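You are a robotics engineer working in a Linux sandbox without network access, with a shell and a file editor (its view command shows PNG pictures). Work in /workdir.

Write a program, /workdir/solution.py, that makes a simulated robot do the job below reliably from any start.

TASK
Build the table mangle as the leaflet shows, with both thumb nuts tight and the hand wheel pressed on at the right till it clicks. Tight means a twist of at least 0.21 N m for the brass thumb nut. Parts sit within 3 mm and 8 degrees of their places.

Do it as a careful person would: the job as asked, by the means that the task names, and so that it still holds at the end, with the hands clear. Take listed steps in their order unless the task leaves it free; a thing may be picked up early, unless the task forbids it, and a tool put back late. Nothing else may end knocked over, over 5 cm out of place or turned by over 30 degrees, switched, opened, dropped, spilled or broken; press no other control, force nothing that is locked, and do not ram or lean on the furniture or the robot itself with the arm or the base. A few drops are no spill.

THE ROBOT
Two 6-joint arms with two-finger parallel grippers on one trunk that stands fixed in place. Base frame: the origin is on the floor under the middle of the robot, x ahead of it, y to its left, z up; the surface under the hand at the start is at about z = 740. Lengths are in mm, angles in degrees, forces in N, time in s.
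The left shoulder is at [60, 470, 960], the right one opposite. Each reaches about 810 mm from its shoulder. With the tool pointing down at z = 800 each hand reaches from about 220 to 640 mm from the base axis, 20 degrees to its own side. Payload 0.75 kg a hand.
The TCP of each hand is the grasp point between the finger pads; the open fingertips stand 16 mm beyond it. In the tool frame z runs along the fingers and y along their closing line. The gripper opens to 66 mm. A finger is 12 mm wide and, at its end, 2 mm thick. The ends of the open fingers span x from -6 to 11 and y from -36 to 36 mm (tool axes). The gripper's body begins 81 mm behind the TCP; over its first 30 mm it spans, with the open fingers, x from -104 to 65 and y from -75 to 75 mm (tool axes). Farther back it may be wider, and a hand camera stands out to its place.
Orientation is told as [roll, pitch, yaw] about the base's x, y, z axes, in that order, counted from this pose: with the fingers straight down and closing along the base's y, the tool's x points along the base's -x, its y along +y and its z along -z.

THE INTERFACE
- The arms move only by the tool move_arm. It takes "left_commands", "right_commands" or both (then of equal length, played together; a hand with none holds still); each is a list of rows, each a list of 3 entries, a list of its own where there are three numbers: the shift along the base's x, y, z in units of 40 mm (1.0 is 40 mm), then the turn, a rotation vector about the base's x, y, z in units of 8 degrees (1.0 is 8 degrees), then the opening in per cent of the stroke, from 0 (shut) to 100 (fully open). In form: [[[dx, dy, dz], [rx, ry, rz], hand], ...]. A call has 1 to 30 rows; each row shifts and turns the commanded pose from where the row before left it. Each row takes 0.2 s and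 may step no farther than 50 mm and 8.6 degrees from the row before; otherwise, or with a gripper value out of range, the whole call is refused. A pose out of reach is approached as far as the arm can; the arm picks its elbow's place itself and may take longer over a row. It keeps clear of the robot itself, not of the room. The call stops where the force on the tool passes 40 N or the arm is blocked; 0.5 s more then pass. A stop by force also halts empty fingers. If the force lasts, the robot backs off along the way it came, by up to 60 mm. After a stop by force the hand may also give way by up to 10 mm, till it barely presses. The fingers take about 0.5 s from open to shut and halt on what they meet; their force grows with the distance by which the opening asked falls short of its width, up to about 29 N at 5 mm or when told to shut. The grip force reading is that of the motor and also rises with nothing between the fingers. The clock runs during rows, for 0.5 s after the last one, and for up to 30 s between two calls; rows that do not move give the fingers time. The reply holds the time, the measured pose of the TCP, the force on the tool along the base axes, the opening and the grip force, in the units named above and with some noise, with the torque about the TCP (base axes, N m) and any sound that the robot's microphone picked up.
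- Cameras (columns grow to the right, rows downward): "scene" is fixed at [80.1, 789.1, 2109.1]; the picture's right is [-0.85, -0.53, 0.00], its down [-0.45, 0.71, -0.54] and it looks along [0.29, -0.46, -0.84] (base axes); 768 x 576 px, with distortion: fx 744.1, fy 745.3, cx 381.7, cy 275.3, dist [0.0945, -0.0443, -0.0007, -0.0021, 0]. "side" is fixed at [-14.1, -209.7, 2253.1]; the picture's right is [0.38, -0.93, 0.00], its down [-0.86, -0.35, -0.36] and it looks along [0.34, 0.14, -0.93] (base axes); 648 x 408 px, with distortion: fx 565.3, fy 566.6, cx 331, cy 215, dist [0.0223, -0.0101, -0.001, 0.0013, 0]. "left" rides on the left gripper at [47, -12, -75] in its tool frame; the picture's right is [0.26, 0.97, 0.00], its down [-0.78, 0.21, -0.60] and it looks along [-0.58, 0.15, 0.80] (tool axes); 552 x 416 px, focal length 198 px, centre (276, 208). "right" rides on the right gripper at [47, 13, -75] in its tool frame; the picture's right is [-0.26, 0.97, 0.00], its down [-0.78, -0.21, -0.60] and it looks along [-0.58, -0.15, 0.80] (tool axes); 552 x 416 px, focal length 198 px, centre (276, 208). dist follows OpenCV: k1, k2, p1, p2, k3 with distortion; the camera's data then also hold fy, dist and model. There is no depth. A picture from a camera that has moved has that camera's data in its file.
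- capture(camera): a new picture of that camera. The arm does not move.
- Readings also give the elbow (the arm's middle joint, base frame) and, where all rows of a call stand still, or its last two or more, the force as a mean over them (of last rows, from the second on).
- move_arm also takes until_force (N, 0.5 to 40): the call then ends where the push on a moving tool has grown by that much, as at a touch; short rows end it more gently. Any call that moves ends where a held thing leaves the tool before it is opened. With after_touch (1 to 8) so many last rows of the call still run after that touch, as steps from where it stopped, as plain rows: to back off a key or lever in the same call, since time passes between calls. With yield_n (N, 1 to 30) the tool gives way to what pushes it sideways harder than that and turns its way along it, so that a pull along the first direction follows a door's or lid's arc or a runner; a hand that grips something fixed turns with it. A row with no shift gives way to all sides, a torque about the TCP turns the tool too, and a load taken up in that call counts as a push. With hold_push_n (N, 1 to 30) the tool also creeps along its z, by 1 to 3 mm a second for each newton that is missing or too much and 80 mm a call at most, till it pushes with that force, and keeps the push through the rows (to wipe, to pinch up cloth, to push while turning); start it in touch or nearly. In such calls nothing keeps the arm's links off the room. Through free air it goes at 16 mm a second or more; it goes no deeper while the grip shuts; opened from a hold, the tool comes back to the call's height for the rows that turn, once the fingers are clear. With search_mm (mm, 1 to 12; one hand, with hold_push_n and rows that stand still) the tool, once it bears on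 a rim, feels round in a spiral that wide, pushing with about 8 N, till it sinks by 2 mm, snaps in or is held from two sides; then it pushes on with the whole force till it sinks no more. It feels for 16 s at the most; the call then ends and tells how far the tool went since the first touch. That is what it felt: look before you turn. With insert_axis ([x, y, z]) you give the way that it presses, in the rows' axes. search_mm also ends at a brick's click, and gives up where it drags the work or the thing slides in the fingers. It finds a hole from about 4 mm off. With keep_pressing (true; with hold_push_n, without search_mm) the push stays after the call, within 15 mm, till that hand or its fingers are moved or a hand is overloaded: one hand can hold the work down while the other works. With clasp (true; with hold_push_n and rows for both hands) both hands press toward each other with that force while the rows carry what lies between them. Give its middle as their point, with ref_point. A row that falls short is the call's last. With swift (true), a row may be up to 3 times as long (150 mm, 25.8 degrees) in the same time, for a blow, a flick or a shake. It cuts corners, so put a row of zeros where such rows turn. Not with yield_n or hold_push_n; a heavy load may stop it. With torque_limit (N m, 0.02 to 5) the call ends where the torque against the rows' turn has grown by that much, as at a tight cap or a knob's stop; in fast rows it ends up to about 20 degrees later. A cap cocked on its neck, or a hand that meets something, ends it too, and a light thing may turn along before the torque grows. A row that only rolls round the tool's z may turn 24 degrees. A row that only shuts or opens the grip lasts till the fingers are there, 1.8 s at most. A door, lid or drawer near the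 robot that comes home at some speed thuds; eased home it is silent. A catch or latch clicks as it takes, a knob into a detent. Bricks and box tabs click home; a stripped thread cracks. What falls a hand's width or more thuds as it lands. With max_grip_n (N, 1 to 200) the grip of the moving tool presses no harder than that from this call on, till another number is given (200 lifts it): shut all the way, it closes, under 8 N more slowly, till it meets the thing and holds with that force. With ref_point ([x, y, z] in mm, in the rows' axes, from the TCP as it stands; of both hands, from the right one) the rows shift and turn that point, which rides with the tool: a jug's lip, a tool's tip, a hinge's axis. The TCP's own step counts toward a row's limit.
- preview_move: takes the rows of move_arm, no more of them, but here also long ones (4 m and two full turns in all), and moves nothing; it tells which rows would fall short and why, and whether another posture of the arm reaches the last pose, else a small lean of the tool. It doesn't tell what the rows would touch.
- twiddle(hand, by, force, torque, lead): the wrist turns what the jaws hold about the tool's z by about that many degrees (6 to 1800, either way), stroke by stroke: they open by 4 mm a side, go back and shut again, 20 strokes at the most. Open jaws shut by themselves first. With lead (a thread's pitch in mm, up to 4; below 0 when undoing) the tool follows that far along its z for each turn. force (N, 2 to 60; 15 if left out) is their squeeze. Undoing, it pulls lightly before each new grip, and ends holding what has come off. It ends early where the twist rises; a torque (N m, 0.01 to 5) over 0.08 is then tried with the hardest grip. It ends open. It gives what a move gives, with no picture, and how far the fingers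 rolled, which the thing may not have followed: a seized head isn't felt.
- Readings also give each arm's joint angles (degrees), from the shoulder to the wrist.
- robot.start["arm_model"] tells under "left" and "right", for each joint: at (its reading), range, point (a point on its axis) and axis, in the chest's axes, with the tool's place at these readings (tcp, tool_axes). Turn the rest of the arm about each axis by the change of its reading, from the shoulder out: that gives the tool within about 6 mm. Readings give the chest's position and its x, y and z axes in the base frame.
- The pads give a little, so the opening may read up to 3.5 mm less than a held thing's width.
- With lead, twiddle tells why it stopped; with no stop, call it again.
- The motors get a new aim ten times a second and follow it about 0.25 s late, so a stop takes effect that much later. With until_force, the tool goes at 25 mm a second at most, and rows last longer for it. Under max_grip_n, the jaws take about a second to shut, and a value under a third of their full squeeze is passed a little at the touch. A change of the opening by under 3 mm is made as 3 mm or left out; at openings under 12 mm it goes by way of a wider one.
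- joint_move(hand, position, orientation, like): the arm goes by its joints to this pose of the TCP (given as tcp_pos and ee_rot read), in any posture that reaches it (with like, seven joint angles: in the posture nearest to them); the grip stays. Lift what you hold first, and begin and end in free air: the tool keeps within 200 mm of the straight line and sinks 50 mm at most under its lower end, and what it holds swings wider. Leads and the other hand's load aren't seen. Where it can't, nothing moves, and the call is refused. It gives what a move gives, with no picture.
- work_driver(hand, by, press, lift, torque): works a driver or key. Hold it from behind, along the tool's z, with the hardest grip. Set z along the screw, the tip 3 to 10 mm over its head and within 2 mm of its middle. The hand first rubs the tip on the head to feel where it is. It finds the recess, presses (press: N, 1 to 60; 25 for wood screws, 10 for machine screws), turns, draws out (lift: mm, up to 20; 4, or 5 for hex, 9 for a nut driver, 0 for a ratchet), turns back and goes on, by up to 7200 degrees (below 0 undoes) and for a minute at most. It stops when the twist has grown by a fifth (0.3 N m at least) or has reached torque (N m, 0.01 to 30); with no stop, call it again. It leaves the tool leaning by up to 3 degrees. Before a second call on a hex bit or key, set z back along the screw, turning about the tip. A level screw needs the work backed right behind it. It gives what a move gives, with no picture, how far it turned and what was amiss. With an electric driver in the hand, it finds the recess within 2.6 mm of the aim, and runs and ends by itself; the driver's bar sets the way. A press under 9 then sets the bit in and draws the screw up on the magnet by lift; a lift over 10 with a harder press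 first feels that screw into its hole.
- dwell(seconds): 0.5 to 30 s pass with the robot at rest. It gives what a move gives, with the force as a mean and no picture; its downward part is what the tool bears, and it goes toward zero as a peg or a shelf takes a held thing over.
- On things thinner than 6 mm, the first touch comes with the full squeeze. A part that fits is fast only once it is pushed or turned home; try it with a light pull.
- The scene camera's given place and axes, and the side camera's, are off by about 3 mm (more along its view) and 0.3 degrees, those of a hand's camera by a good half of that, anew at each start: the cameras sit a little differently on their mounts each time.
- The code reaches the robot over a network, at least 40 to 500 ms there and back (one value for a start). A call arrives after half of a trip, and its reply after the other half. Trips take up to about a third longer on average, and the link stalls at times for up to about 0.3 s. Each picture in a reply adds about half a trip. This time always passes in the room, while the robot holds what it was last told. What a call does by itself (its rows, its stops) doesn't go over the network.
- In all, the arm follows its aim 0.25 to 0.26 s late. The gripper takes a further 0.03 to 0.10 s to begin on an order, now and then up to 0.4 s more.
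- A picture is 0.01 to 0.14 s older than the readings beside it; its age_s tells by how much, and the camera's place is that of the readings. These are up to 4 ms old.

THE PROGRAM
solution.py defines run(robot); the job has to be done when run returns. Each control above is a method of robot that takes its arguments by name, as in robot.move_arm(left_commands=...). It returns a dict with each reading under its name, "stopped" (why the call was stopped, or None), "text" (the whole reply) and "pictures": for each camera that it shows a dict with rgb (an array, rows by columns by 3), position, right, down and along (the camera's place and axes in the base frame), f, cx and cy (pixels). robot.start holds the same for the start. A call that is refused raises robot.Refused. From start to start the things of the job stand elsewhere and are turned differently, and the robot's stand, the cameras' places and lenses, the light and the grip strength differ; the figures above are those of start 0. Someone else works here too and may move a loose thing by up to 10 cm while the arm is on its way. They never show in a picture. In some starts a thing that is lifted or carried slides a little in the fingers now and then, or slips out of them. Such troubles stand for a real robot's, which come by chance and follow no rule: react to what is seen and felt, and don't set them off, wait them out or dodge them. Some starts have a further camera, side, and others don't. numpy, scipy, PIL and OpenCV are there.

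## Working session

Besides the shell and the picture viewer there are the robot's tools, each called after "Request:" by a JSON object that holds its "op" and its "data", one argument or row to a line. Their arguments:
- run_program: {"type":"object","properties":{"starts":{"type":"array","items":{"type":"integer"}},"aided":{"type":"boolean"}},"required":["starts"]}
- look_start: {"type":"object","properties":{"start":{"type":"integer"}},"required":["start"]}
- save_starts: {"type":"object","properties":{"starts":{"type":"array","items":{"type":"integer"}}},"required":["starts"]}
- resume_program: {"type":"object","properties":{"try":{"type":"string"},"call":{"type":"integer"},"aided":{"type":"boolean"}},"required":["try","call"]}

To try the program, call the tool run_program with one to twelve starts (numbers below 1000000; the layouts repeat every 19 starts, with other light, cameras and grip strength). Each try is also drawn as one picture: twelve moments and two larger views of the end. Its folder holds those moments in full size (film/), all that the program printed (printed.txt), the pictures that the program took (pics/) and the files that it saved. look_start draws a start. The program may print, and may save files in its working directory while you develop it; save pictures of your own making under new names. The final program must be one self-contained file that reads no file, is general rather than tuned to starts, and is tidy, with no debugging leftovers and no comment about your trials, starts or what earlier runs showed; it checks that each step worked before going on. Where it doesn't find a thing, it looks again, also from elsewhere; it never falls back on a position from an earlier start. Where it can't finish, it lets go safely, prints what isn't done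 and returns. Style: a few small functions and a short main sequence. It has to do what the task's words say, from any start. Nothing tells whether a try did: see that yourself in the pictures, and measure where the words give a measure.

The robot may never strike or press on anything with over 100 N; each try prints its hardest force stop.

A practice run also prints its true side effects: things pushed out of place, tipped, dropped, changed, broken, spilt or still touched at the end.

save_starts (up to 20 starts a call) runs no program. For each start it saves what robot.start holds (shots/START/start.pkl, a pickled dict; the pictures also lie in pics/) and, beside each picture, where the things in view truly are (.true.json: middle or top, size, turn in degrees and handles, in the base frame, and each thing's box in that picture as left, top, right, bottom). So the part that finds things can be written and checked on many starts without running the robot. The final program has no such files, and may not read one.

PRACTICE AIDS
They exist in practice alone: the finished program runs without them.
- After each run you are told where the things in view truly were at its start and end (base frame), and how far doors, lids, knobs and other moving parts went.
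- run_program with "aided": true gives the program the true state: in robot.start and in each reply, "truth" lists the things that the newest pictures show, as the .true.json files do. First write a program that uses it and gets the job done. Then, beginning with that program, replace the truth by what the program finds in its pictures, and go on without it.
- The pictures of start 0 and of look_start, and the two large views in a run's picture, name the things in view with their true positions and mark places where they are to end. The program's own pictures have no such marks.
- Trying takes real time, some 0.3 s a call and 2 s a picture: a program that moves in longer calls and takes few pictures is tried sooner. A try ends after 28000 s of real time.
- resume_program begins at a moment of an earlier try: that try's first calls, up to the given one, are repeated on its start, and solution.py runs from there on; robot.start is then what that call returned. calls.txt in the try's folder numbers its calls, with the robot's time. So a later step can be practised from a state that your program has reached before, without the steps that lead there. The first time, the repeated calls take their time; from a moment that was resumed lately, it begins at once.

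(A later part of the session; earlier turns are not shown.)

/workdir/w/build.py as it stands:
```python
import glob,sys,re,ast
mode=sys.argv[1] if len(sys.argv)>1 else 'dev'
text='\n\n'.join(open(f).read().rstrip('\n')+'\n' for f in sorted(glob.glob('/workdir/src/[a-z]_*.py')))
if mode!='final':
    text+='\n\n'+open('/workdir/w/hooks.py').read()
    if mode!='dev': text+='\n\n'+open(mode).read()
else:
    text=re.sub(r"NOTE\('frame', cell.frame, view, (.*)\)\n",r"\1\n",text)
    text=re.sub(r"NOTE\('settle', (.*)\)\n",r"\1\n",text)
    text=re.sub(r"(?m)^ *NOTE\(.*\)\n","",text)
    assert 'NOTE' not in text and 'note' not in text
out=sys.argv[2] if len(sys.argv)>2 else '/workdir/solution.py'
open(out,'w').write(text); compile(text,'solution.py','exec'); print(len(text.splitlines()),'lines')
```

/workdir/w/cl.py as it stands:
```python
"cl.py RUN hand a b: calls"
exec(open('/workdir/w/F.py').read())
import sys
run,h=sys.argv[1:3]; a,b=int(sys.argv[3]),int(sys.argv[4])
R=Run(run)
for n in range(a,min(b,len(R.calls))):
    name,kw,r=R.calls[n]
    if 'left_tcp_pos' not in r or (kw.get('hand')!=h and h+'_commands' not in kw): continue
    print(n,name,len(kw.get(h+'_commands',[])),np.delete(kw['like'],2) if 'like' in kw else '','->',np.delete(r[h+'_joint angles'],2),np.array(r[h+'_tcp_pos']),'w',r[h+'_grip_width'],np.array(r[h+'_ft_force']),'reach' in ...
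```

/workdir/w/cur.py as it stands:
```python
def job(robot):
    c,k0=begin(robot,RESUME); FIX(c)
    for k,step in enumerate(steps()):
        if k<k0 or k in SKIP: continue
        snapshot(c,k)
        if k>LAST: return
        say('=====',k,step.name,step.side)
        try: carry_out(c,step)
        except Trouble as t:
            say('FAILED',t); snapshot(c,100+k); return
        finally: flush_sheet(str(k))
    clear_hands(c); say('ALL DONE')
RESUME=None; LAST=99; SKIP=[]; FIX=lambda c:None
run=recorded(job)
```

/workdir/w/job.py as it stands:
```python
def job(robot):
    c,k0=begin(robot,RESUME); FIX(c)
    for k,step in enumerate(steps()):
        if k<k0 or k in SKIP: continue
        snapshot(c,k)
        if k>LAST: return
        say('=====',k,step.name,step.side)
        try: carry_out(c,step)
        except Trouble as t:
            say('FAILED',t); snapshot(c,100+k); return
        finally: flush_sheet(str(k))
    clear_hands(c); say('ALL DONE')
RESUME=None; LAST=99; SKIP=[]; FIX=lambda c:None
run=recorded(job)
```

Request:
{"op": "resume_program", "data": {
  "try": "066_start143",
  "call": 179,
  "aided": true
}}

```text
start 143: the program ran to its end; ended at 248 s after 5 calls; force stops 0; side effects: none; picture: runs/067_start143/film.png
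truly, at the start (base frame, mm): drip pan middle [423.0, -290.0, 752.0], turned -78.0 degrees; wooden bearing middle [384.0, 225.0, 753.0], turned -99.0 degrees; pressure block middle [470.0, 19.0, 754.0], turned -100.0 degrees; rubber buffer middle [521.0, -55.0, 752.0], turned -118.0 degrees; wooden bearing middle [456.0, 261.0, 753.0], turned -63.0 degrees; pressure block middle [389.0, 3.0, 754.0], turned -102.0 degrees; rubber buffer middle [456.0, -120.0, 752.0], turned -74.0 degrees; grey roller middle [649.0, 373.0, 768.0], turned 177.0 degrees; cream roller middle [565.0, 391.0, 768.0], turned -3.0 degrees; top bar middle [472.0, 424.0, 753.0], turned -95.0 degrees; feed board middle [378.0, 383.0, 746.0], turned -91.0 degrees; brass thumb nut middle [428.0, -169.0, 748.0], turned -87.0 degrees; brass thumb nut middle [507.0, -146.0, 748.0], turned -82.0 degrees; hand wheel middle [610.0, -235.0, 757.0], turned -126.0 degrees
truly, at the end (base frame, mm): drip pan middle [585.0, 102.0, 767.0], turned -88.0 degrees; wooden bearing middle [384.0, 225.0, 753.0], turned -99.0 degrees; pressure block middle [470.0, 19.0, 754.0], turned -100.0 degrees; rubber buffer middle [521.0, -55.0, 752.0], turned -118.0 degrees; wooden bearing middle [456.0, 261.0, 753.0], turned -63.0 degrees; pressure block middle [389.0, 3.0, 754.0], turned -102.0 degrees; rubber buffer middle [456.0, -120.0, 752.0], turned -74.0 degrees; grey roller middle [649.0, 373.0, 768.0], turned 177.0 degrees; cream roller middle [565.0, 391.0, 768.0], turned -3.0 degrees; top bar middle [472.0, 424.0, 753.0], turned -95.0 degrees; feed board middle [378.0, 383.0, 746.0], turned -91.0 degrees; brass thumb nut middle [428.0, -169.0, 748.0], turned -87.0 degrees; brass thumb nut middle [507.0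, -146.0, 748.0], turned -82.0 degrees; hand wheel middle [610.0, -235.0, 757.0], turned -126.0 degrees; roller rest middle [607.0, 389.0, 748.0], turned -93.0 degrees; mangle leaflet middle [811.0, -91.0, 873.0], turned -87.0 degrees
held [{'name': 'drip pan', 'centre': [583.0, 100.0, 782.0], 'size': [168.0, 58.0, 24.0], 'yaw': -91.0, 'tilt': 24, 'foot_top_z': [759.0, 805.0]}]
open [{'name': 'drip pan', 'centre': [587.0, 101.0, 767.0], 'size': [168.0, 58.0, 24.0], 'yaw': -87.0, 'tilt': 5, 'foot_top_z': [752.0, 781.0]}]
out [{'name': 'drip pan', 'centre': [585.0, 102.0, 767.0], 'size': [168.0, 58.0, 24.0], 'yaw': -88.0, 'tilt': 5, 'foot_top_z': [752.0, 781.0]}]
```

```bash
cd /workdir && cat > solution.py <<'E'
def tr(robot,tag):
    r=robot.capture(camera='left')
    t=r['truth']
    t=t if isinstance(t,list) else sum([v if isinstance(v,list) else [v] for v in t.values()],[])
    print(tag,[list(x.values())[1:] for x in t if 'pan' in str(x)[:60]])
def run(robot):
    Z=[0,0,0]
    for k in range(4):
        r=robot.move_arm(left_commands=[[[0,0,-2/40],Z,0]])
        print(r['left_tcp_pos'],r['left_ft_force'])
    tr(robot,'held')
    robot.move_arm(left_commands=[[Z,Z,36.4]]*2)
    tr(robot,'open')
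    r=robot.move_arm(left_commands=[[[0,0,6/40],Z,36.4]]*5)
    print(r['left_tcp_pos'],r['left_ft_force'])
    robot.move_arm(left_commands=[[[-15/200,11/200,40/200],Z,36.4]]*3)
    tr(robot,'out')
E
```

```text
(no output)
```

Request:
{"op": "resume_program", "data": {
  "try": "066_start143",
  "call": 179,
  "aided": true
}}

```text
start 143: the program ran to its end; ended at 252 s after 10 calls; force stops 0; side effects: none; picture: runs/068_start143/film.png
truly, at the start (base frame, mm): drip pan middle [423.0, -290.0, 752.0], turned -78.0 degrees; wooden bearing middle [384.0, 225.0, 753.0], turned -99.0 degrees; pressure block middle [470.0, 19.0, 754.0], turned -100.0 degrees; rubber buffer middle [521.0, -55.0, 752.0], turned -118.0 degrees; wooden bearing middle [456.0, 261.0, 753.0], turned -63.0 degrees; pressure block middle [389.0, 3.0, 754.0], turned -102.0 degrees; rubber buffer middle [456.0, -120.0, 752.0], turned -74.0 degrees; grey roller middle [649.0, 373.0, 768.0], turned 177.0 degrees; cream roller middle [565.0, 391.0, 768.0], turned -3.0 degrees; top bar middle [472.0, 424.0, 753.0], turned -95.0 degrees; feed board middle [378.0, 383.0, 746.0], turned -91.0 degrees; brass thumb nut middle [428.0, -169.0, 748.0], turned -87.0 degrees; brass thumb nut middle [507.0, -146.0, 748.0], turned -82.0 degrees; hand wheel middle [610.0, -235.0, 757.0], turned -126.0 degrees
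truly, at the end (base frame, mm): drip pan middle [589.0, 100.0, 764.0], turned -90.0 degrees; wooden bearing middle [384.0, 225.0, 753.0], turned -99.0 degrees; pressure block middle [470.0, 19.0, 754.0], turned -100.0 degrees; rubber buffer middle [521.0, -55.0, 752.0], turned -118.0 degrees; wooden bearing middle [456.0, 261.0, 753.0], turned -63.0 degrees; pressure block middle [389.0, 3.0, 754.0], turned -102.0 degrees; rubber buffer middle [456.0, -120.0, 752.0], turned -74.0 degrees; grey roller middle [649.0, 373.0, 768.0], turned 177.0 degrees; cream roller middle [565.0, 391.0, 768.0], turned -3.0 degrees; top bar middle [472.0, 424.0, 753.0], turned -95.0 degrees; feed board middle [378.0, 383.0, 746.0], turned -91.0 degrees; brass thumb nut middle [428.0, -169.0, 748.0], turned -87.0 degrees; brass thumb nut middle [507.0, -146.0, 748.0], turned -82.0 degrees; hand wheel middle [610.0, -235.0, 757.0], turned -126.0 degrees; roller rest middle [607.0, 389.0, 748.0], turned -93.0 degrees; mangle leaflet middle [811.0, -91.0, 873.0], turned -87.0 degrees
[554.5, 107.9, 776.9] [1.5, -1.5, 0.5]
[555.0, 107.5, 777.3] [1.0, -1.3, -1.0]
[555.4, 107.3, 776.5] [0.3, 1.2, 1.0]
[554.3, 108.0, 772.6] [-1.2, 1.0, 0.4]
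held [[[583.0, 100.0, 777.0], [168.0, 58.0, 24.0], -91.0, 24, [754.0, 800.0]]]
open [[[589.0, 100.0, 764.0], [168.0, 58.0, 24.0], -90.0, 0, [752.0, 776.0]]]
[551.0, 110.9, 783.4] [0.9, -0.7, -1.5]
out [[[589.0, 100.0, 764.0], [168.0, 58.0, 24.0], -90.0, 0, [752.0, 776.0]]]
```

```bash
cd /workdir && w/st.sh 066_start138 0 'XXXX' 200 | grep -v 'search\|beside\|sight \|thread' | tail -24; sed -n 1,93p src/g_parts.py
```

```text
127 width 2.2 2.0 33.2 [0.1 0.7 -0.7 0.2 -0.1 0.4]
128 held drip pan left 0.40 50 [0. -0.1 -0. -0.9 0.1 -0.2]
135 held drip pan left 0.52 32 [-0. 0. 0. -0.2 -0.1 -0.3]
135 put:l c3.3 w2 t31 az-38^ L10 z26
141 held drip pan left 0.40 25 [-0. 0.1 0. -0.1 -0. -0.1]
141 frame left 0.57 111 [-0.3 0.5 -0.3 -0. -0.1 -0.2]
145 frame right 0.70 145 [-0.1 -0.5 -0.1 0.2 -0. -0. ]
145 aside drip pan right 0.51 183 [0. 0.6 -1. -0.3 0.9 0. ]
151 approach [-1.3 -0.5 -1.3 0.1 -0.1 -0.1] [0. 0. 0.]
155 approach [-1.2 0.1 -0.8 -0.1 0.1 0.2] [0.9 0.4 0.9]
176 held drip pan left 0.52 32 [-0. 0. 0. -0.1 0. -0. ]
176 frame left 0.52 38 [0.5 -0. -0.4 0.1 0. 0. ]
180 approach [-1.2 0. -1.6 0.1 0.3 -0. ] [0. 0. 0.]
184 approach [-0.8 -0.6 0.1 0.1 0.2 0.2] [0.8 -0. 1.1]
185 slide 7.8 6.9 [0.4 -2.1 7.8 -0.3 -0.1 0.1] [3. -1.9 0.8]
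186 slide 4.1 4.9 [-0.9 -0.8 4.1 -0.2 0. 0.1] [3.4 -2.7 0.8]
187 slide 1.0 2.9 [-1.8 -0.2 1. 0.2 0.2 -0.3] [-0.7 0.3 0.2]
188 slide 2.2 0.9 [1. -2.1 2.2 -0.4 -0.4 0.1] [1.8 -2.1 1. ]
189 slide -4.3 -1.1 [-2.3 0.8 -4.3 0.4 0.4 -0.2] [5.5 -3.5 0.9]
192 held drip pan left 0.42 26 [-0. -0.1 0. 0.1 -0. -0.3]
192 frame left 0.57 20 [0.1 0.5 0.1 0. -0. 0. ]
192 misfit [2.9 5.6]
196 frame left 0.48 103 [0. -0. 0.3 0. -0. -0.1]
196 seat drip pan left 0.57 160 [-0.5 1.3 -1.1 0.9 2.8 0.8]
# ---------------------------------------------------------------- how parts are held and where they go

PAD = 3  # the middle of the pads, along the tool's x


class Part(Body):
    """A loose part.

    Its turns are the rotations that leave it the same, its look-alikes those that nearly do. Its play is how far
    it may be off as it enters its seat, its clearness how well its edges show, its squeeze the grip it bears."""

    def __init__(self, name, shape, turns, *grips, weight=0, play=1.2, clearness=1, squeeze=200, look_alikes=(0,)):
        super().__init__(shape)
        self.name, self.turns, self.look_alikes = name, np.array(turns), turn(Z, look_alikes)
        self.weight, self.play, self.clearness, self.squeeze = weight, play, clearness, squeeze
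        self.lifting_reach = 730 - 27 * weight
        self.rests = [shift(z=28), shift(z=20)] if shape in ROLLERS else resting_poses(shape)
        self.in_tool, self.tracing, self.held_width = None, None, 0
        self.seated, self.last_seen, self.turns_done = False, None, 0
        poses, widths, costs = map(np.array, zip(*itertools.chain(*grips)))
        free = hand_gap('left', poses, np.minimum(widths + 10, STROKE), [Body(shape, np.eye(4))], 5) > 2
        self.grips, self.widths, self.costs = poses[free], widths[free], costs[free]

    def lose(self):
        self.last_seen, self.pose = self.middle(), None

    def all_grips(self):
        """Pose, width and cost of each grip, and the room that the hand needs with it."""
        return self.grips, self.widths, self.costs, np.full(len(self.grips), 1.5)


def resting_poses(shape):
    """The different poses in which the shape can lie on a table, the upright one first."""
    centre = np.average([hull.points.mean(0) for hull in shape.hulls], 0, [hull.volume for hull in shape.hulls])
    planes = ConvexHull(np.vstack([hull.points for hull in shape.hulls])).equations
    downs, heights, rests = planes[:, :3], -planes @ np.r_[centre, 1], {}
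    stable = ((downs @ downs.T) * heights[:, None] < heights + 0.01).all(1) & (heights < 30)
    for i in sorted(np.flatnonzero(stable), key=lambda i: downs[i] @ [-0.01, 0, 1]):
        if all(abs(heights[i] - height) > 0.02 for height in rests):
            tipped = Rotation.align_vectors([0, 0, -1], downs[i])[0].as_rotvec(degrees=True)
            rests[heights[i]] = pose_of(np.r_[0, 0, heights[i], tipped]) @ shift(*-centre)
    return list(rests.values())


def pinches(axis, width, spots, depths=((5, 0), (10, 0.5)), spins=(0,)):
    """Tool pose, width and cost of each way to pinch along the axis, at each spot (x, y, z, cost)."""
    facing = (turn(Z, -90), np.eye(4), turn(X, 90))[axis]
    return [(turn(Z, spin) @ shift(x, y, z) @ facing @ turn(Y, lean) @ turn(Z, roll) @ shift(-PAD, 0, -depth),
             width, cost + extra)
            for (x, y, z, cost), (depth, extra), spin in itertools.product(spots, depths, spins)
            for lean in np.arange(0, 360, 6) for roll in (0, 180)]


def along_y(x, z, places, cost=0):
    """Spots along a long part; they cost more away from its middle."""
    return [(x, y, z, cost + (y / 35) ** 2) for y in places]


def hand_gap(hand, tools, widths, bodies, far):
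    """Least distance of the hand from the bodies, at each tool pose and opening."""
    return np.min([gaps(shape, poses, bodies, spacing, far) for shape, poses, spacing in hand_pieces(hand, tools, widths)], axis=0)


def make_parts():
    half, upright, lying = turn(Z, [0, 180]), turn(Z, np.arange(0, 360, 10)), turn(Y, np.arange(0, 360, 8))
    middle, pan, board = (-30, -15, 0, 15, 30), (-55, -35, -15, 0, 15, 35, 55), (-45, -25, 0, 25, 45)
    crosswise = pinches(X, 35.7, along_y(0, 12.5, (-10.5, 10.5), 3), ((5, 0),))
    pairs = [part for _ in range(2) for part in (
        Part('bearing', BEARING, half, pinches(Y, 25, [(0, 0, 10, 0), (-9, 0, 13, 0.4), (-12, 0, 19, 0.9)]), crosswise, play=2.5),
        Part('pressure block', BLOCK, half, pinches(Y, 25, [(0, 0, 12.5, 0), (-9, 0, 12.5, 0.5)]), crosswise, play=2.5),
        Part('buffer', BUFFER, [*upright, *(upright @ shift(z=24.4) @ turn(Y, 180))],
             pinches(Y, 21.6, [(0, 0, 14, 0), (0, 0, 19, 0.6)], spins=(0, 5)),
             pinches(Z, 24.4, [(0, 0, 12.2, 4)], ((11, 0),)), play=1.5, squeeze=10),
        Part('thumb nut', NUT, upright, pinches(Y, 27, [(0, 0, 12, 0)]), pinches(Y, 27, [(0, 0, 7.5, 4)], ((13, 0),)),
             pinches(Z, 17.1, [(0, 0, 8.5, 4)], ((9, 0),))))]
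    return [Part('grey roller', GREY_ROLLER, lying, pinches(X, 40, along_y(0, 0, middle)), weight=3.5, play=3, look_alikes=(0, 180)),
            Part('cream roller', CREAM_ROLLER, [*lying, *(half[1] @ lying)], pinches(X, 40, along_y(0, 0, middle)), weight=4, play=3),
            Part('top bar', BAR, half, pinches(X, 16, along_y(0, 18, middle)), pinches(Z, 7.7, along_y(-18, 3.8, middle, 0.5)),
                 weight=1.5),
            Part('hand wheel', WHEEL, half[:1], pinches(Y, 23.4, [(0, 0, 13, 0), (0, 0, 14.5, 0.5)], ((14, 0),), range(0, 360, 90)),
                 weight=0.7, look_alikes=range(0, 360, 10)),
            Part('drip pan', PAN, half, pinches(X, 2, along_y(-27.9, 16, pan), ((9, 0),)),
                 pinches(X, 57.8, along_y(0, 15, pan, 0.5)), play=2, clearness=0.75),
            Part('feed board', BOARD, half, pinches(X, 41.6, along_y(0, 8, board), ((11, 0),)),
                 pinches(Z, 11.5, along_y(-8, 5.8, board)), weight=0.7, play=1.5),
            *pairs]


def way_down(seat, gate, above, short=0):
    """Poses of a part that is lowered to its seat: clear of it, about to enter, and where it is let go."""
    return [shift(z=height) @ seat for height in (above, gate, short)]
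```

```bash
cd /workdir && python w/cl.py 066_start138 left 189 196 | cut -c1-240; cat > solution.py <<'E'
def tr(robot,tag):
    r=robot.capture(camera='left')
    t=r['truth']
    t=t if isinstance(t,list) else sum([v if isinstance(v,list) else [v] for v in t.values()],[])
    print(tag,[list(x.values())[1:] for x in t if 'pan' in str(x)[:60]])
def run(robot):
    Z=[0,0,0]
    tr(robot,'held')
    robot.move_arm(left_commands=[[Z,Z,36.4]]*2)
    tr(robot,'open')
E
```

```text
189 move_arm 1  -> [ 31.8  54.9  61.9   7.4  31.7 114.2] [607.9 115.1 779.3] w 2.2 [ 1.8 -0.8  0.3] False 306.4
193 move_arm 1  -> [ 31.8  54.9  62.    7.2  31.5 114.7] [607.4 115.7 778.6] w 2.2 [ 0.3 -0.1  2. ] False 310.3
194 move_arm 2  -> [ 31.7  54.9  62.4   7.8  31.2 113.7] [606.9 116.2 776.8] w 24.3 [ 2.3 -1.1  0.7] False 311.6
195 move_arm 5  -> [ 31.5  47.1  70.5   8.1  30.7 113.3] [590.7 127.9 812.1] w 24.3 [ 4.  -2.2 -1.5] False 313.4
```

Request:
{"op": "resume_program", "data": {
  "try": "066_start138",
  "call": 193,
  "aided": true
}}

```text
start 138: the program ran to its end; ended at 313 s after 3 calls; force stops 0; side effects: none; picture: runs/069_start138/film.png
truly, at the start (base frame, mm): drip pan middle [433.0, -281.0, 752.0], turned -87.0 degrees; wooden bearing middle [531.0, 242.0, 753.0], turned -123.0 degrees; pressure block middle [485.0, 90.0, 754.0], turned -110.0 degrees; rubber buffer middle [511.0, 14.0, 752.0], turned -110.0 degrees; wooden bearing middle [469.0, 179.0, 753.0], turned -59.0 degrees; pressure block middle [433.0, -43.0, 754.0], turned -124.0 degrees; rubber buffer middle [425.0, 28.0, 752.0], turned -103.0 degrees; grey roller middle [706.0, 375.0, 768.0], turned -172.0 degrees; cream roller middle [620.0, 378.0, 768.0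], turned 8.0 degrees; top bar middle [526.0, 425.0, 753.0], turned -85.0 degrees; feed board middle [420.0, 422.0, 746.0], turned -92.0 degrees; brass thumb nut middle [555.0, -201.0, 748.0], turned -106.0 degrees; brass thumb nut middle [588.0, -280.0, 748.0], turned -86.0 degrees; hand wheel middle [665.0, -178.0, 757.0], turned -66.0 degrees
truly, at the end (base frame, mm): drip pan middle [639.0, 102.0, 764.0], turned -90.0 degrees; wooden bearing middle [531.0, 242.0, 753.0], turned -123.0 degrees; pressure block middle [485.0, 90.0, 754.0], turned -110.0 degrees; rubber buffer middle [511.0, 14.0, 752.0], turned -110.0 degrees; wooden bearing middle [469.0, 179.0, 753.0], turned -59.0 degrees; pressure block middle [433.0, -43.0, 754.0], turned -124.0 degrees; rubber buffer middle [425.0, 28.0, 752.0], turned -103.0 degrees; grey roller middle [706.0, 375.0, 768.0], turned -172.0 degrees; cream roller middle [620.0, 378.0, 768.0], turned 8.0 degrees; top bar middle [526.0, 425.0, 753.0], turned -85.0 degrees; feed board middle [420.0, 422.0, 746.0], turned -92.0 degrees; brass thumb nut middle [555.0, -201.0, 748.0], turned -106.0 degrees; brass thumb nut middle [588.0, -280.0, 748.0], turned -86.0 degrees; hand wheel middle [665.0, -178.0, 757.0], turned -66.0 degrees; roller rest middle [662.0, 384.0, 748.0], turned -82.0 degrees; mangle leaflet middle [847.0, -181.0, 873.0], turned -92.0 degrees
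held [[[632.0, 102.0, 775.0], [168.0, 58.0, 24.0], -90.0, 25, [752.0, 799.0]]]
open [[[639.0, 102.0, 764.0], [168.0, 58.0, 24.0], -90.0, 0, [752.0, 776.0]]]
```

```bash
cd /workdir && cat src/i_plan.py
```

```text
# ---------------------------------------------------------------- choosing arms and grips

BACK_OFF, WIDE, NARROW = 40, 14, 8  # how far the hand draws back; how far the fingers open to take and to let go
SIGHT_LINE = unit(np.array([-44, 0, 81.0]))  # of a hand camera to a held part; depth along it is seen poorly
Move = collections.namedtuple('Move', 'kind arm grip width bend way cost taker', defaults=[None])


def reach_cost(q):
    least = leeway(q).min(-1)
    return np.where(least > -1.5, 5 / (np.maximum(least, -1.5) + 3) + np.maximum(-least, 0), np.inf)


def lowest(shape, poses):
    """Height of the lowest corner of a shape that is made of boxes, at each of the poses."""
    up = poses[..., 2, :3]
    return poses[..., 2, 3] + (up @ (shape.high + shape.low).T - abs(up) @ (shape.high - shape.low).T).min(-1) / 2


class Moves:
    """All arms, grips and wrist bends with which a part may go along one of the ways, or back along it.

    A cost is a hope until its move has been checked. A hold is the number of an arm and a grip."""

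    def __init__(self, kind, cell, part, grips, ways, spare):
        self.kind, self.arms, self.spare, self.part = kind, list(cell.arms.values()), spare, part
        self.grips, self.widths, grip_costs, self.least_gaps = grips
        self.obstacles = cell.things(part) + [cell.table, PLATFORM] + cell.unseen
        way_costs, self.ways = (np.array(column) for column in zip(*ways))
        ends = self.ways[:, -1] @ self.grips[:, None]
        grip, way = np.nonzero(lowest(PALM['left'], ends) > cell.table.pose[2, 3])
        hopes = np.array([[reach_cost(arm.joints(ends[grip, way], bend)[:, None]) for bend in (1, -1)] for arm in self.arms])
        self.arm, flipped, i = np.nonzero(np.isfinite(hopes))
        self.grip, self.way, self.bend, self.hold = grip[i], way[i], 1 - 2 * flipped, 2 * grip[i] + self.arm
        self.fee = way_costs[self.way] + grip_costs[self.grip] / 2
        if kind == 'put':
            sight = ends[self.grip, self.way, :3, :3] @ SIGHT_LINE
            ahead = unit(self.ways[:, -1, :3, 3] - self.ways[:, -2, :3, 3])[self.way]
            self.fee += 1.2 * norm(np.cross(sight, ahead), axis=1)
        self.cost = self.fee + hopes[np.isfinite(hopes)] + 0.25
        self.checked = np.zeros(len(self.cost), bool)

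    def check(self, chosen):
        for number, arm in enumerate(self.arms):
            i = chosen[self.arm[chosen] == number]
            way, g = self.ways[self.way[i]], self.grip[i]
            tools = np.insert(way, -1, (way[:, -2] + way[:, -1]) / 2, axis=1) @ self.grips[g, None]
            tools = np.concatenate([tools, tools[:, -1:] @ [shift(z=-BACK_OFF * k) for k in (0, 0.5, 1)]], 1)
            q, count = arm.joints(tools, self.bend[i, None]), tools.shape[1]
            opening = np.minimum(self.widths[g, None] + self.spare * (np.arange(count) >= count - 3), STROKE)
            gap = np.where(abs(np.diff(q, axis=1)).max((1, 2)) < 50, 12.0, 0)
            for coarse, k in itertools.product((6, 1), np.roll(range(count), 3)):
                alive = np.flatnonzero(gap > self.least_gaps[g])
                for shape, poses, spacing in arm.pieces(q[alive, k], opening[alive, k]):
                    gap[alive] = np.minimum(gap[alive], gaps(shape, poses, self.obstacles, spacing * coarse, 12))
            strain = arm.strain(q, None if self.kind == 'slide' else self.part).max(1)
            cost = self.fee[i] + reach_cost(q) + 3 / np.maximum(gap, 1) + 2 * np.maximum(strain - MOST_STRAIN + 1, 0)
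            self.cost[i] = np.where((gap > self.least_gaps[g]) & ((strain < MOST_STRAIN) | (self.kind == 'put')), cost, np.inf)
        self.checked[chosen] = True

    def move(self, i):
        g = self.grip[i]
        return Move(self.kind, self.arms[self.arm[i]], self.grips[g], self.widths[g], self.bend[i],
                    self.ways[self.way[i]], self.cost[i])


class Handovers:
    """Pairs of moves with which one arm may pass a part to the other in the air."""

    def __init__(self, cell, part, grips, wishes):
        u = cell.random.uniform
        poses = turn(Y, u(-50, 50, 40)) @ turn(Z, u(0, 360, 40)) @ turn(X, u(-15, 15, 40))
        poses[:, :3, 3] = u([380, -80, 980], [440, 80, 1040], (40, 3))
        self.moves = m = Moves('pass', cell, part, grips, [(0, [pose, pose]) for pose in poses], WIDE)
        pairs, palms = [np.zeros((2, 0), int)], m.grips[m.grip] @ [0, 0, -90, 1]
        for way, arm in itertools.product(range(40), range(2)):
            odds = [np.exp(-m.cost - wish[m.hold]) * (m.way == way) * (m.arm == (arm + k) % 2) for k, wish in enumerate(wishes)]
            if min(map(np.sum, odds)) > 0:
                drawn = np.array([cell.random.choice(len(p), 20000, p=p / p.sum()) for p in odds])
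                apart = norm(palms[drawn[0]] - palms[drawn[1]], axis=1) > 142
                pairs.append(np.unique(drawn[:, apart][:, :600], axis=1))
        self.giver, self.taker = np.hstack(pairs)
        self.cost, self.checked = m.cost[self.giver] + m.cost[self.taker], np.zeros(len(self.giver), bool)

    def check(self, chosen):
        m = self.moves
        for number in range(2):
            i = chosen[m.arm[self.giver[chosen]] == number]
            gap = np.full(len(i), 25.0)
            for backs in ((0, 0), (0, BACK_OFF), (BACK_OFF, 0)):
                alive, pieces = np.flatnonzero(gap > 12), []
                for arm, j, back in zip(np.roll(m.arms, number), (self.giver[i[alive]], self.taker[i[alive]]), backs):
                    q = arm.joints(m.ways[m.way[j], -1] @ m.grips[m.grip[j]] @ shift(z=-back), m.bend[j])
                    gap[alive] *= leeway(q) > 3
                    pieces.append(arm.pieces(np.nan_to_num(q), m.widths[m.grip[j]] + WIDE)[1:])
                for (a, at, spacing), (b, there, _) in itertools.product(*pieces):
                    gap[alive] = np.minimum(gap[alive], gaps(a, inv(there) @ at, [Body(b, np.eye(4))], 3 * spacing, 25))
            self.cost[i] += np.where(gap > 12, 25 / np.maximum(gap, 1) - 1, np.inf)
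        self.checked[chosen] = True

    def move(self, i):
        return self.moves.move(self.giver[i])._replace(taker=self.moves.move(self.taker[i]), cost=self.cost[i])


def least_by(keys, costs, count):
    least = np.full(count, np.inf)
    np.minimum.at(least, keys, costs)
    return least


def cheapest(start, chain, limit):
    """Cost and moves of the cheapest path through the chain, if it is under the limit.

    Each link is a table with the states that its moves lead from and to; start is the cost of each first state."""
    size = len(start) + 1000
    for turn_number in range(40):
        costs = [table.cost + 0.12 * turn_number * ~table.checked + 1e-9 * np.arange(len(table.cost)) for table, _, _ in chain]
        before, after = [start[chain[0][1]]], [0]
        for (_, _, out), (_, into, _), cost in zip(chain, chain[1:], costs):
            before.append(least_by(out, before[-1] + cost, size)[into])
        for (_, into, _), (_, _, out), cost in zip(chain[::-1], chain[-2::-1], costs[::-1]):
            after.insert(0, least_by(into, after[0] + cost, size)[out])
        totals = [sum(terms) for terms in zip(before, costs, after)]
        if totals[0].min(initial=np.inf) > limit + 0.12 * turn_number * len(chain):
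            break
        best = [(table, total.argmin()) for (table, _, _), total in zip(chain, totals)]
        if all(table.checked[i] for table, i in best):
            return totals[0].min(), [table.move(i) for table, i in best]
        for (table, _, _), total in zip(chain, totals):
            i = np.flatnonzero(~table.checked & (total < np.inf))
            table.check(i[np.argsort(total[i])[:int(80 * 1.5 ** min(turn_number, 10))]])
    return np.inf, None


def lifts(poses, turns):
    return [(0, [shift(z=30) @ pose @ T, pose @ T]) for pose in poses for T in turns]


def is_vacant(cell, part, places, keep_free=()):
    """At which of the poses the part would lie on the table, with room around it."""
    corners = carry(inv(cell.table.pose) @ places, part.shape.corners)
    inside = (corners[..., 0] > TABLE.corners[0, 0] + 3) & (abs(corners[..., 1]) < TABLE.corners[-1, 1] - 60)
    return inside.all(1) & (gaps(part.shape, places, [*cell.things(part), *keep_free], 8, 40) > 25)


def free_places(cell, part, any_side=False):
    """Where the part may lie on the table, upright or on any side, near the front edge; between the arms if there is room."""
    rests = part.rests[1:] if part.shape in ROLLERS else part.rests if any_side else part.rests[:1]
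    poses = [turn(Z, yaw) @ rest for rest in rests
             for yaw in range(0, 360 if rest[2, 2] < 0.99 else 1 if part.shape in (NUT, BUFFER) else 180, 20)]
    for xs, ys in ((range(-245, -190, 25), range(-220, 200, 30)), (range(-245, -50, 35), range(-450, 450, 45))):
        places = np.array([cell.table.pose @ shift(x, y) @ pose for x, y, pose in itertools.product(xs, ys, poses)])
        if len(places := places[is_vacant(cell, part, places)]) > 2:
            return cell.random.permutation(places)[:min(10 + 6 * len(poses), 60 * len(rests))]
    raise NoWay(f'there is no room to lay the {part.name} down')


def route(cell, part, ways):
    """The moves that bring the part to the end of one of the ways: directly, or changing grip on the way."""
    ways, holder = [(cost, np.array(way) @ T) for cost, way in ways for T in part.turns], cell.holder(part)
    grips = part.all_grips()
    start, first, found = np.zeros(2 * len(part.grips)), [], (np.inf, None)
    if holder:
        held, number = [np.array([x]) for x in (inv(part.in_tool), part.held_width, 0, 0.3)], int(holder.hand == 'right')
        put = Moves('put', cell, part, held, ways, NARROW)
        found = cheapest(np.where(np.arange(2) == number, 0, np.inf), [(put, put.hold, put.hold)], 20)
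        if found[0] < 6:
            return found[1]
        grips = [np.concatenate(pair) for pair in zip(grips, held)]
        start = np.where(np.arange(len(start) + 2) == len(start) + number, 0, np.inf)
    else:
        take = Moves('take', cell, part, grips, lifts([part.pose], part.turns), WIDE)
        first = [(take, take.hold, take.hold)]
    put = Moves('put', cell, part, grips, ways, NARROW)
    last = [(put, put.hold, put.hold)]

    def consider(fee, middle):
        nonlocal found
        cost, moves = cheapest(start + fee, first + middle + last, min(found[0], 40))
        found = min(found, (cost, moves), key=lambda pair: pair[0])

    def laid(any_side):
        places, turns = free_places(cell, part, any_side), part.turns[::3 if len(part.turns) > 2 else 1]
        lay = Moves('lay', cell, part, grips, lifts(places, turns), WIDE)
        return [(lay, lay.hold, lay.way // len(turns)), (lay, lay.way // len(turns), lay.hold)]

    if not holder:
        consider(0, [])
    if found[0] > 7:
        consider(3, laid(False))
    if found[0] > 10 and part.shape.radius > 60:
        sources = start + (least_by(take.hold, take.cost, len(start)) if first else 0)
        goals = least_by(put.hold, put.cost, len(start))
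        for stages in ([sources, goals], [sources, np.zeros(len(start)), goals]):
            if found[0] > 4 + 4 * len(stages):
                tables = [Handovers(cell, part, grips, wishes) for wishes in itertools.pairwise(stages)]
                consider(4 * len(tables), [(h, h.moves.hold[h.giver], h.moves.hold[h.taker]) for h in tables])
    for times in (1, 2, 3):
        if not found[1]:
            consider(3 * times, laid(True) * times)
    if not found[1]:
        raise NoWay(f'no way to bring the {part.name} to its place')
    return found[1]
```

```bash
cd /workdir && cat src/l_fasten.py; cat w/hooks.py | head -120
```

```text
# ---------------------------------------------------------------- screwing

PITCH, THREAD_LENGTH, STROKE_STEP, NUT_WIDTH = 1.0, 6.0, 4, 27
TIGHT = 0.27  # N m; the task's twist, with a margin for the reading


def longest_run(flags, most):
    """Indices of the longest run of true flags; of its middle, if it is longer than most."""
    runs = [list(run) for flag, run in itertools.groupby(range(len(flags)), flags.__getitem__) if flag]
    run = max(runs, key=len, default=[])
    return run[max(0, (len(run) - most) // 2):][:most]


def plan_stroke(cell, nut, seat):
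    """The arm, its bend and the tool poses of the longest clockwise stroke about the stud."""
    strokes, around = [], seat @ turn(Z, -np.arange(0, 480, STROKE_STEP)) @ shift(z=13)
    nut.pose = seat
    for arm, bend, roll, tilt in itertools.product(cell.arms.values(), (1, -1), (0, 180), range(0, 90, 4)):
        tools = around @ turn(Y, 180 - tilt) @ turn(Z, roll) @ shift(-PAD, 0, -10)
        q, clear = arm.joints(tools, bend), arm.joints(shift(z=THREAD_LENGTH) @ tools @ shift(z=-BACK_OFF), bend)
        good = ((leeway(q) > 2) & (leeway(clear) > 0) & (q[:, 2] > 27) & (q[:, 1] < 65)
                & (abs(np.gradient(q, axis=0)).max(1) < 15) & (abs(clear - q).max(1) < 45))
        if good.any():
            good[good] = cell.room(arm, q[good], NUT_WIDTH + WIDE, 4, with_other=False) > 2
            run = longest_run(good, 30)
            strokes.append((len(run) - tilt / 30, arm, bend, tools[run]))
    merit, *stroke = max(strokes, key=lambda stroke: stroke[0], default=[0])
    if merit < 6:
        raise Trouble(f'no arm can turn the {nut.name}')
    return stroke


def twist(arm, seat):
    """The torque on the hand about the stud, the friction of the joints included."""
    return arm.torque[2] + np.cross((arm.tool() - seat)[:3, 3], arm.force)[2] / 1000


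def bears_twist(arm, seat, path, friction):
    """Twists the nut ever harder; returns whether it comes to resist with the torque asked."""
    arm.set_fingers(0)
    for q in path[2:14:2]:
        arm.drive([q])
        NOTE('twist', round(twist(arm, seat) - friction, 2), round(friction, 2), arm.torque[2], arm.force, arm.width)
        if twist(arm, seat) - friction > TIGHT:
            return True
    return False


def screw_down(cell, nut, seat):
    """Turns the nut stroke by stroke; returns whether it has come down and has twice proved tight."""
    arm, bend, tools = plan_stroke(cell, nut, seat)
    NOTE('stroke', arm.hand, bend, len(tools), np.degrees(np.arccos(-tools[0, 2, 2])))
    cell.park(cell.other(arm))
    arm.set_fingers(NUT_WIDTH + WIDE, max_grip_n=nut.squeeze)

    def stroke():
        return shift(z=max(THREAD_LENGTH - PITCH * nut.turns_done, 0)) @ tools

    cell.travel(arm, arm.joints(stroke()[0] @ shift(z=-BACK_OFF), bend))
    arm.glide(stroke()[0])
    resists, proofs, frictions, met = False, 0, [0.1], True
    while proofs < 2 and met and nut.turns_done < 10:
        path = arm.joints(stroke())
        arm.settle(stroke()[0], np.array([3, 3, 3.5, 4, 4, 4]), 3)
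        try:
            if resists:
                resists = bears_twist(arm, seat, path, np.median(frictions))
                proofs = (proofs + 1) * resists
            else:
                arm.drive(path[1:], fingers=0, torque_limit=TIGHT)
                resists = twist(arm, seat) > np.median(frictions) + TIGHT / 2
                frictions += [] if resists else [twist(arm, seat)]
        except Stopped:
            resists = True
        reached, met = norm(path - arm.q, axis=1).argmin(), arm.width > NUT_WIDTH - 7
        nut.turns_done += max(reached, 3) * STROKE_STEP / 360
        NOTE('turn', round(nut.turns_done, 2), reached, round(twist(arm, seat), 2), arm.torque[2], arm.force, arm.width)
        arm.drive(path[reached::-1], fingers=NUT_WIDTH + WIDE)
    arm.glide(stroke()[0] @ shift(z=-BACK_OFF))
    if proofs == 2:
        return is_seated(cell, arm, nut, seat)
    nut.turns_done, nut.seated = 0, is_seated(cell, arm, nut, seat @ shift(z=THREAD_LENGTH / 2))
    if not nut.seated:
        nut.lose()
    return False


def fasten(cell, nut, ways, seat):
    """Sets the nut on its stud and screws it down; after any trouble, it goes on from where the nut is."""
    for _ in range(4):
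        if not nut.seated:
            mount(cell, nut, ways, seat)
        try:
            if screw_down(cell, nut, seat @ shift(z=-THREAD_LENGTH)):
                return
        except Trouble as trouble:
            print(trouble)
    raise Trouble(f'the {nut.name} did not come tight')
# ---- DEV HOOKS
import pickle,time,traceback,sys,os
np.set_printoptions(precision=1,suppress=True,linewidth=200,legacy='1.25')
_src=open('/workdir/w/P.py').read(); exec(_src[_src.index('def draw('):])
class Rec:
    def __init__(s,robot):
        s._r=robot; s.start=robot.start; s.Refused=robot.Refused; s.log=[('start',{},s.pack(robot.start))]; s.n=0; s.t=0; s.truth=robot.start.get('truth')
    def pack(s,r):
        r=dict(r)
        if r.get('pictures'): r['pictures']={k:{**p,'rgb':cv2.imencode('.png',p['rgb'],[cv2.IMWRITE_PNG_COMPRESSION,1])[1]} for k,p in r['pictures'].items() if k in SIDE}
        return r
    def __getattr__(s,name):
        def call(**kw):
            try: r=getattr(s._r,name)(**kw)
            except s.Refused as e: s.log.append((name,kw,{'refused':str(e)})); say('REFUSED',name,e,np.array(kw.get('like',0))); raise
            s.n+=1; s.t=r.get('t',s.t); s.log.append((name,kw,s.pack(r)))
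            if r.get('heard') or r.get('stopped'): say('EVENT',r.get('heard'),r.get('stopped'))
            if r.get('truth'): s.truth=r['truth']
            return r
        return call
def recorded(body):
    def run(robot):
        R=robot if type(robot).__name__=='Replay' else Rec(robot); globals()['ROBOT']=R; t=time.process_time()
        try: body(R)
        except Exception: traceback.print_exc(file=sys.stdout)
        print('cpu',round(time.process_time()-t),'calls',R.n)
        if R is not robot: [pickle.dump(R.log[i:i+350],open(f'log_{i//350:02d}.pkl','wb')) for i in range(0,len(R.log),350)]; pickle.dump(FITS,open('fits.pkl','wb')); print('\n'*3000)
    return run
def say(*a): print(f'[{ROBOT.n} {ROBOT.t:.0f}s]',*a,flush=True)
def desc(o):
    T=o.way[-1]@o.grip; q=o.arm.joints(np.array(o.way)@o.grip,o.bend)
    return f"{o.kind}:{o.arm.hand[0]} c{o.cost:.1f} w{o.width:.0f} t{np.degrees(np.arccos(-T[2,2])):.0f} az{np.degrees(np.arctan2(T[1,2],T[0,2])):.0f}{'v^'[int(T[2,0]>0)]} L{leeway(q).min():.0f} z{o.way[-1][2,3]-740:.0f}"+(' >'+desc(o.taker) if o.taker else '')
SHEET=[]
def note(cell,kind,*a):
    if kind=='search': say('search',a[0].name,[round(m,2) for m,_ in a[1][:4]],a[1] and round(a[1][0][1].score,2),a[1] and xyz(a[1][0][1].pose))
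    elif kind=='move': say(desc(a[0]))
    elif len(a)==3 and isinstance(a[2],Fit):
        body,view,fit=a; say(kind,getattr(body,'name',''),view.hand,f'{fit.score:.2f} {fit.met}',fit.step,'sd',np.sqrt(np.diag(inv(fit.weight))))
        b=body if kind=='frame' else fit.body
        try: SHEET.append(draw(view,[b],cell.things(body),size=330,pad=25,text=f'{ROBOT.n} {kind} {fit.score:.2f}'))
        except Exception as e: pass
    else: say(kind,*a)
Cell.note=note
def flush_sheet(name):
    if SHEET: tile(SHEET[:25],f'sheet_{name}.jpg',5); del SHEET[:25]
    if SHEET: flush_sheet(name+'b')
def snapshot(cell,k):
    names={id(p):i for i,p in enumerate(cell.parts)}
    arms={h:{**{n:v for n,v in a.__dict__.items() if n not in('robot','load','reply')},'load':names.get(id(a.load))} for h,a in cell.arms.items()}
    parts=[{n:v for n,v in p.__dict__.items() if n in('pose','in_tool','held_width','seated','last_seen','turns_done')}|{'tracing':p.tracing and (tuple(p.tracing.shape),p.tracing.pose)} for p in cell.parts]
    pickle.dump(dict(arms=arms,parts=parts,frame=cell.frame.pose,rest=cell.rest.pose,home=cell.rest_home,k=k,n=ROBOT.n,start=START,v=2),open(f'snap_{k}.pkl','wb')); say('== SNAP',k)
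def restore(path,robot=None):
    import types
    S=pickle.load(open(path,'rb')); c=Cell(types.SimpleNamespace(start=S['start'])); c.robot=robot; globals()['START']=S['start']
    if 'v' not in S: S['parts'][:2]=S['parts'][1::-1]
    for p,d in zip(c.parts,S['parts']):
        p.__dict__.update(d)
        if p.tracing: p.tracing=Body(Tracing(*p.tracing[0]),p.tracing[1])
    for h,a in c.arms.items():
        a.__dict__.update({n:v for n,v in S['arms'][h].items() if n not in('band','wound','wound_doubt')}); a.robot=robot; robot and a.read(robot.start); a.aim=S['arms'][h].get('aim',forward(h,a.q)); a.load=None if a.load is None else c.parts[a.load]
    c.frame.pose=c.table.pose=S['frame']; c.rest.pose=S['rest']; c.rest_home=S.get('home',S['rest']); c.unseen=[Body(LEAFLET_ZONE,c.frame.pose)]
    if robot: robot.n=S['n']
    return c,S['k']
def begin(robot,resume=None):
    if resume: return restore(resume,robot)
    globals()['START']={**{k:v for k,v in robot.start.items() if k!='pictures'},'pictures':{h:{**robot.start['pictures'][h],'rgb':None} for h in SIDE}}
    c=Cell(robot); c.find_frame(); say('frame',xyz(c.frame.pose),len(c.sightings),[a.errors for a in c.arms.values()]); del SHEET[:]
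    find_parts(c); return c,0
FITS=[]; _note=Cell.note; _look=Cell.look
def look2(cell,arm):
    v=_look(cell,arm); v.level=arm.table_tone; v.first_pose=v.pose; v.n=ROBOT.n; return v
def note2(cell,kind,*a):
    if len(a)==3 and isinstance(a[2],Fit):
        body,v,fit=a; arm=cell.arms[v.hand]
        FITS.append(dict(n=ROBOT.n,kind=kind,name=getattr(body,'name','frame'),part=cell.parts.index(body) if body in cell.parts else -1,before=body.pose,pose=fit.pose,score=fit.score,
            view={k:x for k,x in v.__dict__.items() if k not in('rgb','tones','shares')},poses=[p.pose for p in cell.parts],frame=cell.frame.pose,rest=cell.rest.pose,tool=arm.tool()))
    elif kind in('width','poke','misfit'): FITS.append(dict(n=ROBOT.n,kind=kind))
    _note(cell,kind,*a)
Cell.note=note2; Cell.look=look2
_init=Cell.__init__
def init2(cell,robot): globals()['CELL']=cell; _init(cell,robot)
Cell.__init__=init2
def NOTE(*a): CELL.note(*a)
```

```bash
cd /workdir && cat w/F.py; cat w/go.sh; cat w/ed.py
```

```text
"offline access to recorded fits"
exec(open('/workdir/w/S.py').read()); load=lambda p:pickle.load(open(p,'rb'))
import glob
def load_log(run): return [e for f in sorted(glob.glob(f'/workdir/runs/{run}/log*.pkl')) for e in load(f)]
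PARTS=make_parts()
class Run:
    def __init__(s,run):
        s.name=run; s.calls=[e for e in load_log(run) if 'refused' not in e[2]]; s.fits=load(f'/workdir/runs/{run}/fits.pkl')
    def view(s,f,first=True):
        v=View.__new__(View); v.__dict__.update(f['view']); v.rgb=np.float32(cv2.imdecode(s.calls[v.n][2]['pictures'][v.hand]['rgb'],1)); v.shares={}
        if first: v.pose=v.first_pose
        logs=np.log(cv2.GaussianBlur(v.rgb,(0,0),0.6)+6); v.tones=np.float32(np.dstack([logs[...,0]-logs[...,1],logs[...,2]-logs[...,1],logs[...,1]])-v.level)
        return v
    def screens(s,f):
        return ([] if f['kind']=='frame' else [Body(FRAME,f['frame'])])+[Body(p.shape,T) for i,(p,T) in enumerate(zip(PARTS,f['poses'])) if T is not None and i!=f['part']]
    def grasps(s):
        "lists: loose fits, then held fits / events"
        out=[]; loose=[]
        for f in s.fits:
            if f['kind']=='loose': loose=(loose+[f])[-2:]
            elif f['kind']=='width': out.append((loose,[]))
            elif out and f['kind'] in('held','poke','frame','misfit'): out[-1][1].append(f)
        return out
    def truth(s,f):
        L=[t for t in s.calls[f['view']['n']][2].get('truth') or [] if SH.get(t['name']) is PARTS[f['part']].shape]
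        m=Body(PARTS[f['part']].shape,f['pose']).middle()
        return min(L,key=lambda t:norm(t['centre']-m),default=None)
def view_at(R,c,n):
    "the view of call n, with the cell's arms set as they were"
    r=next(R.calls[k][2] for k in range(n,-1,-1) if 'left_tcp_pos' in R.calls[k][2])
    for a in c.arms.values(): a.read(r); a.drift=np.eye(4); a.load=None
    (h,p),=R.calls[n][2]['pictures'].items(); a=c.arms[h]
    v=View(a,{**p,'rgb':cv2.imdecode(p['rgb'],1)}); v.balance(c.table.pose,a.table_tone); return v
#!/bin/bash
# usage: go.sh 'python config lines'
cd /workdir; (cat w/job.py; echo "$1") > w/cur.py; python w/build.py w/cur.py
def sub(p,a,b):
    p='/workdir/src/'+p; s=open(p).read(); assert s.count(a)==1,(p,a,s.count(a)); open(p,'w').write(s.replace(a,b))
def between(p,a,b,new):
    p='/workdir/src/'+p; s=open(p).read(); i=s.index(a); j=s.index(b,i+1) if b else len(s); open(p,'w').write(s[:i]+new+s[j:])
```

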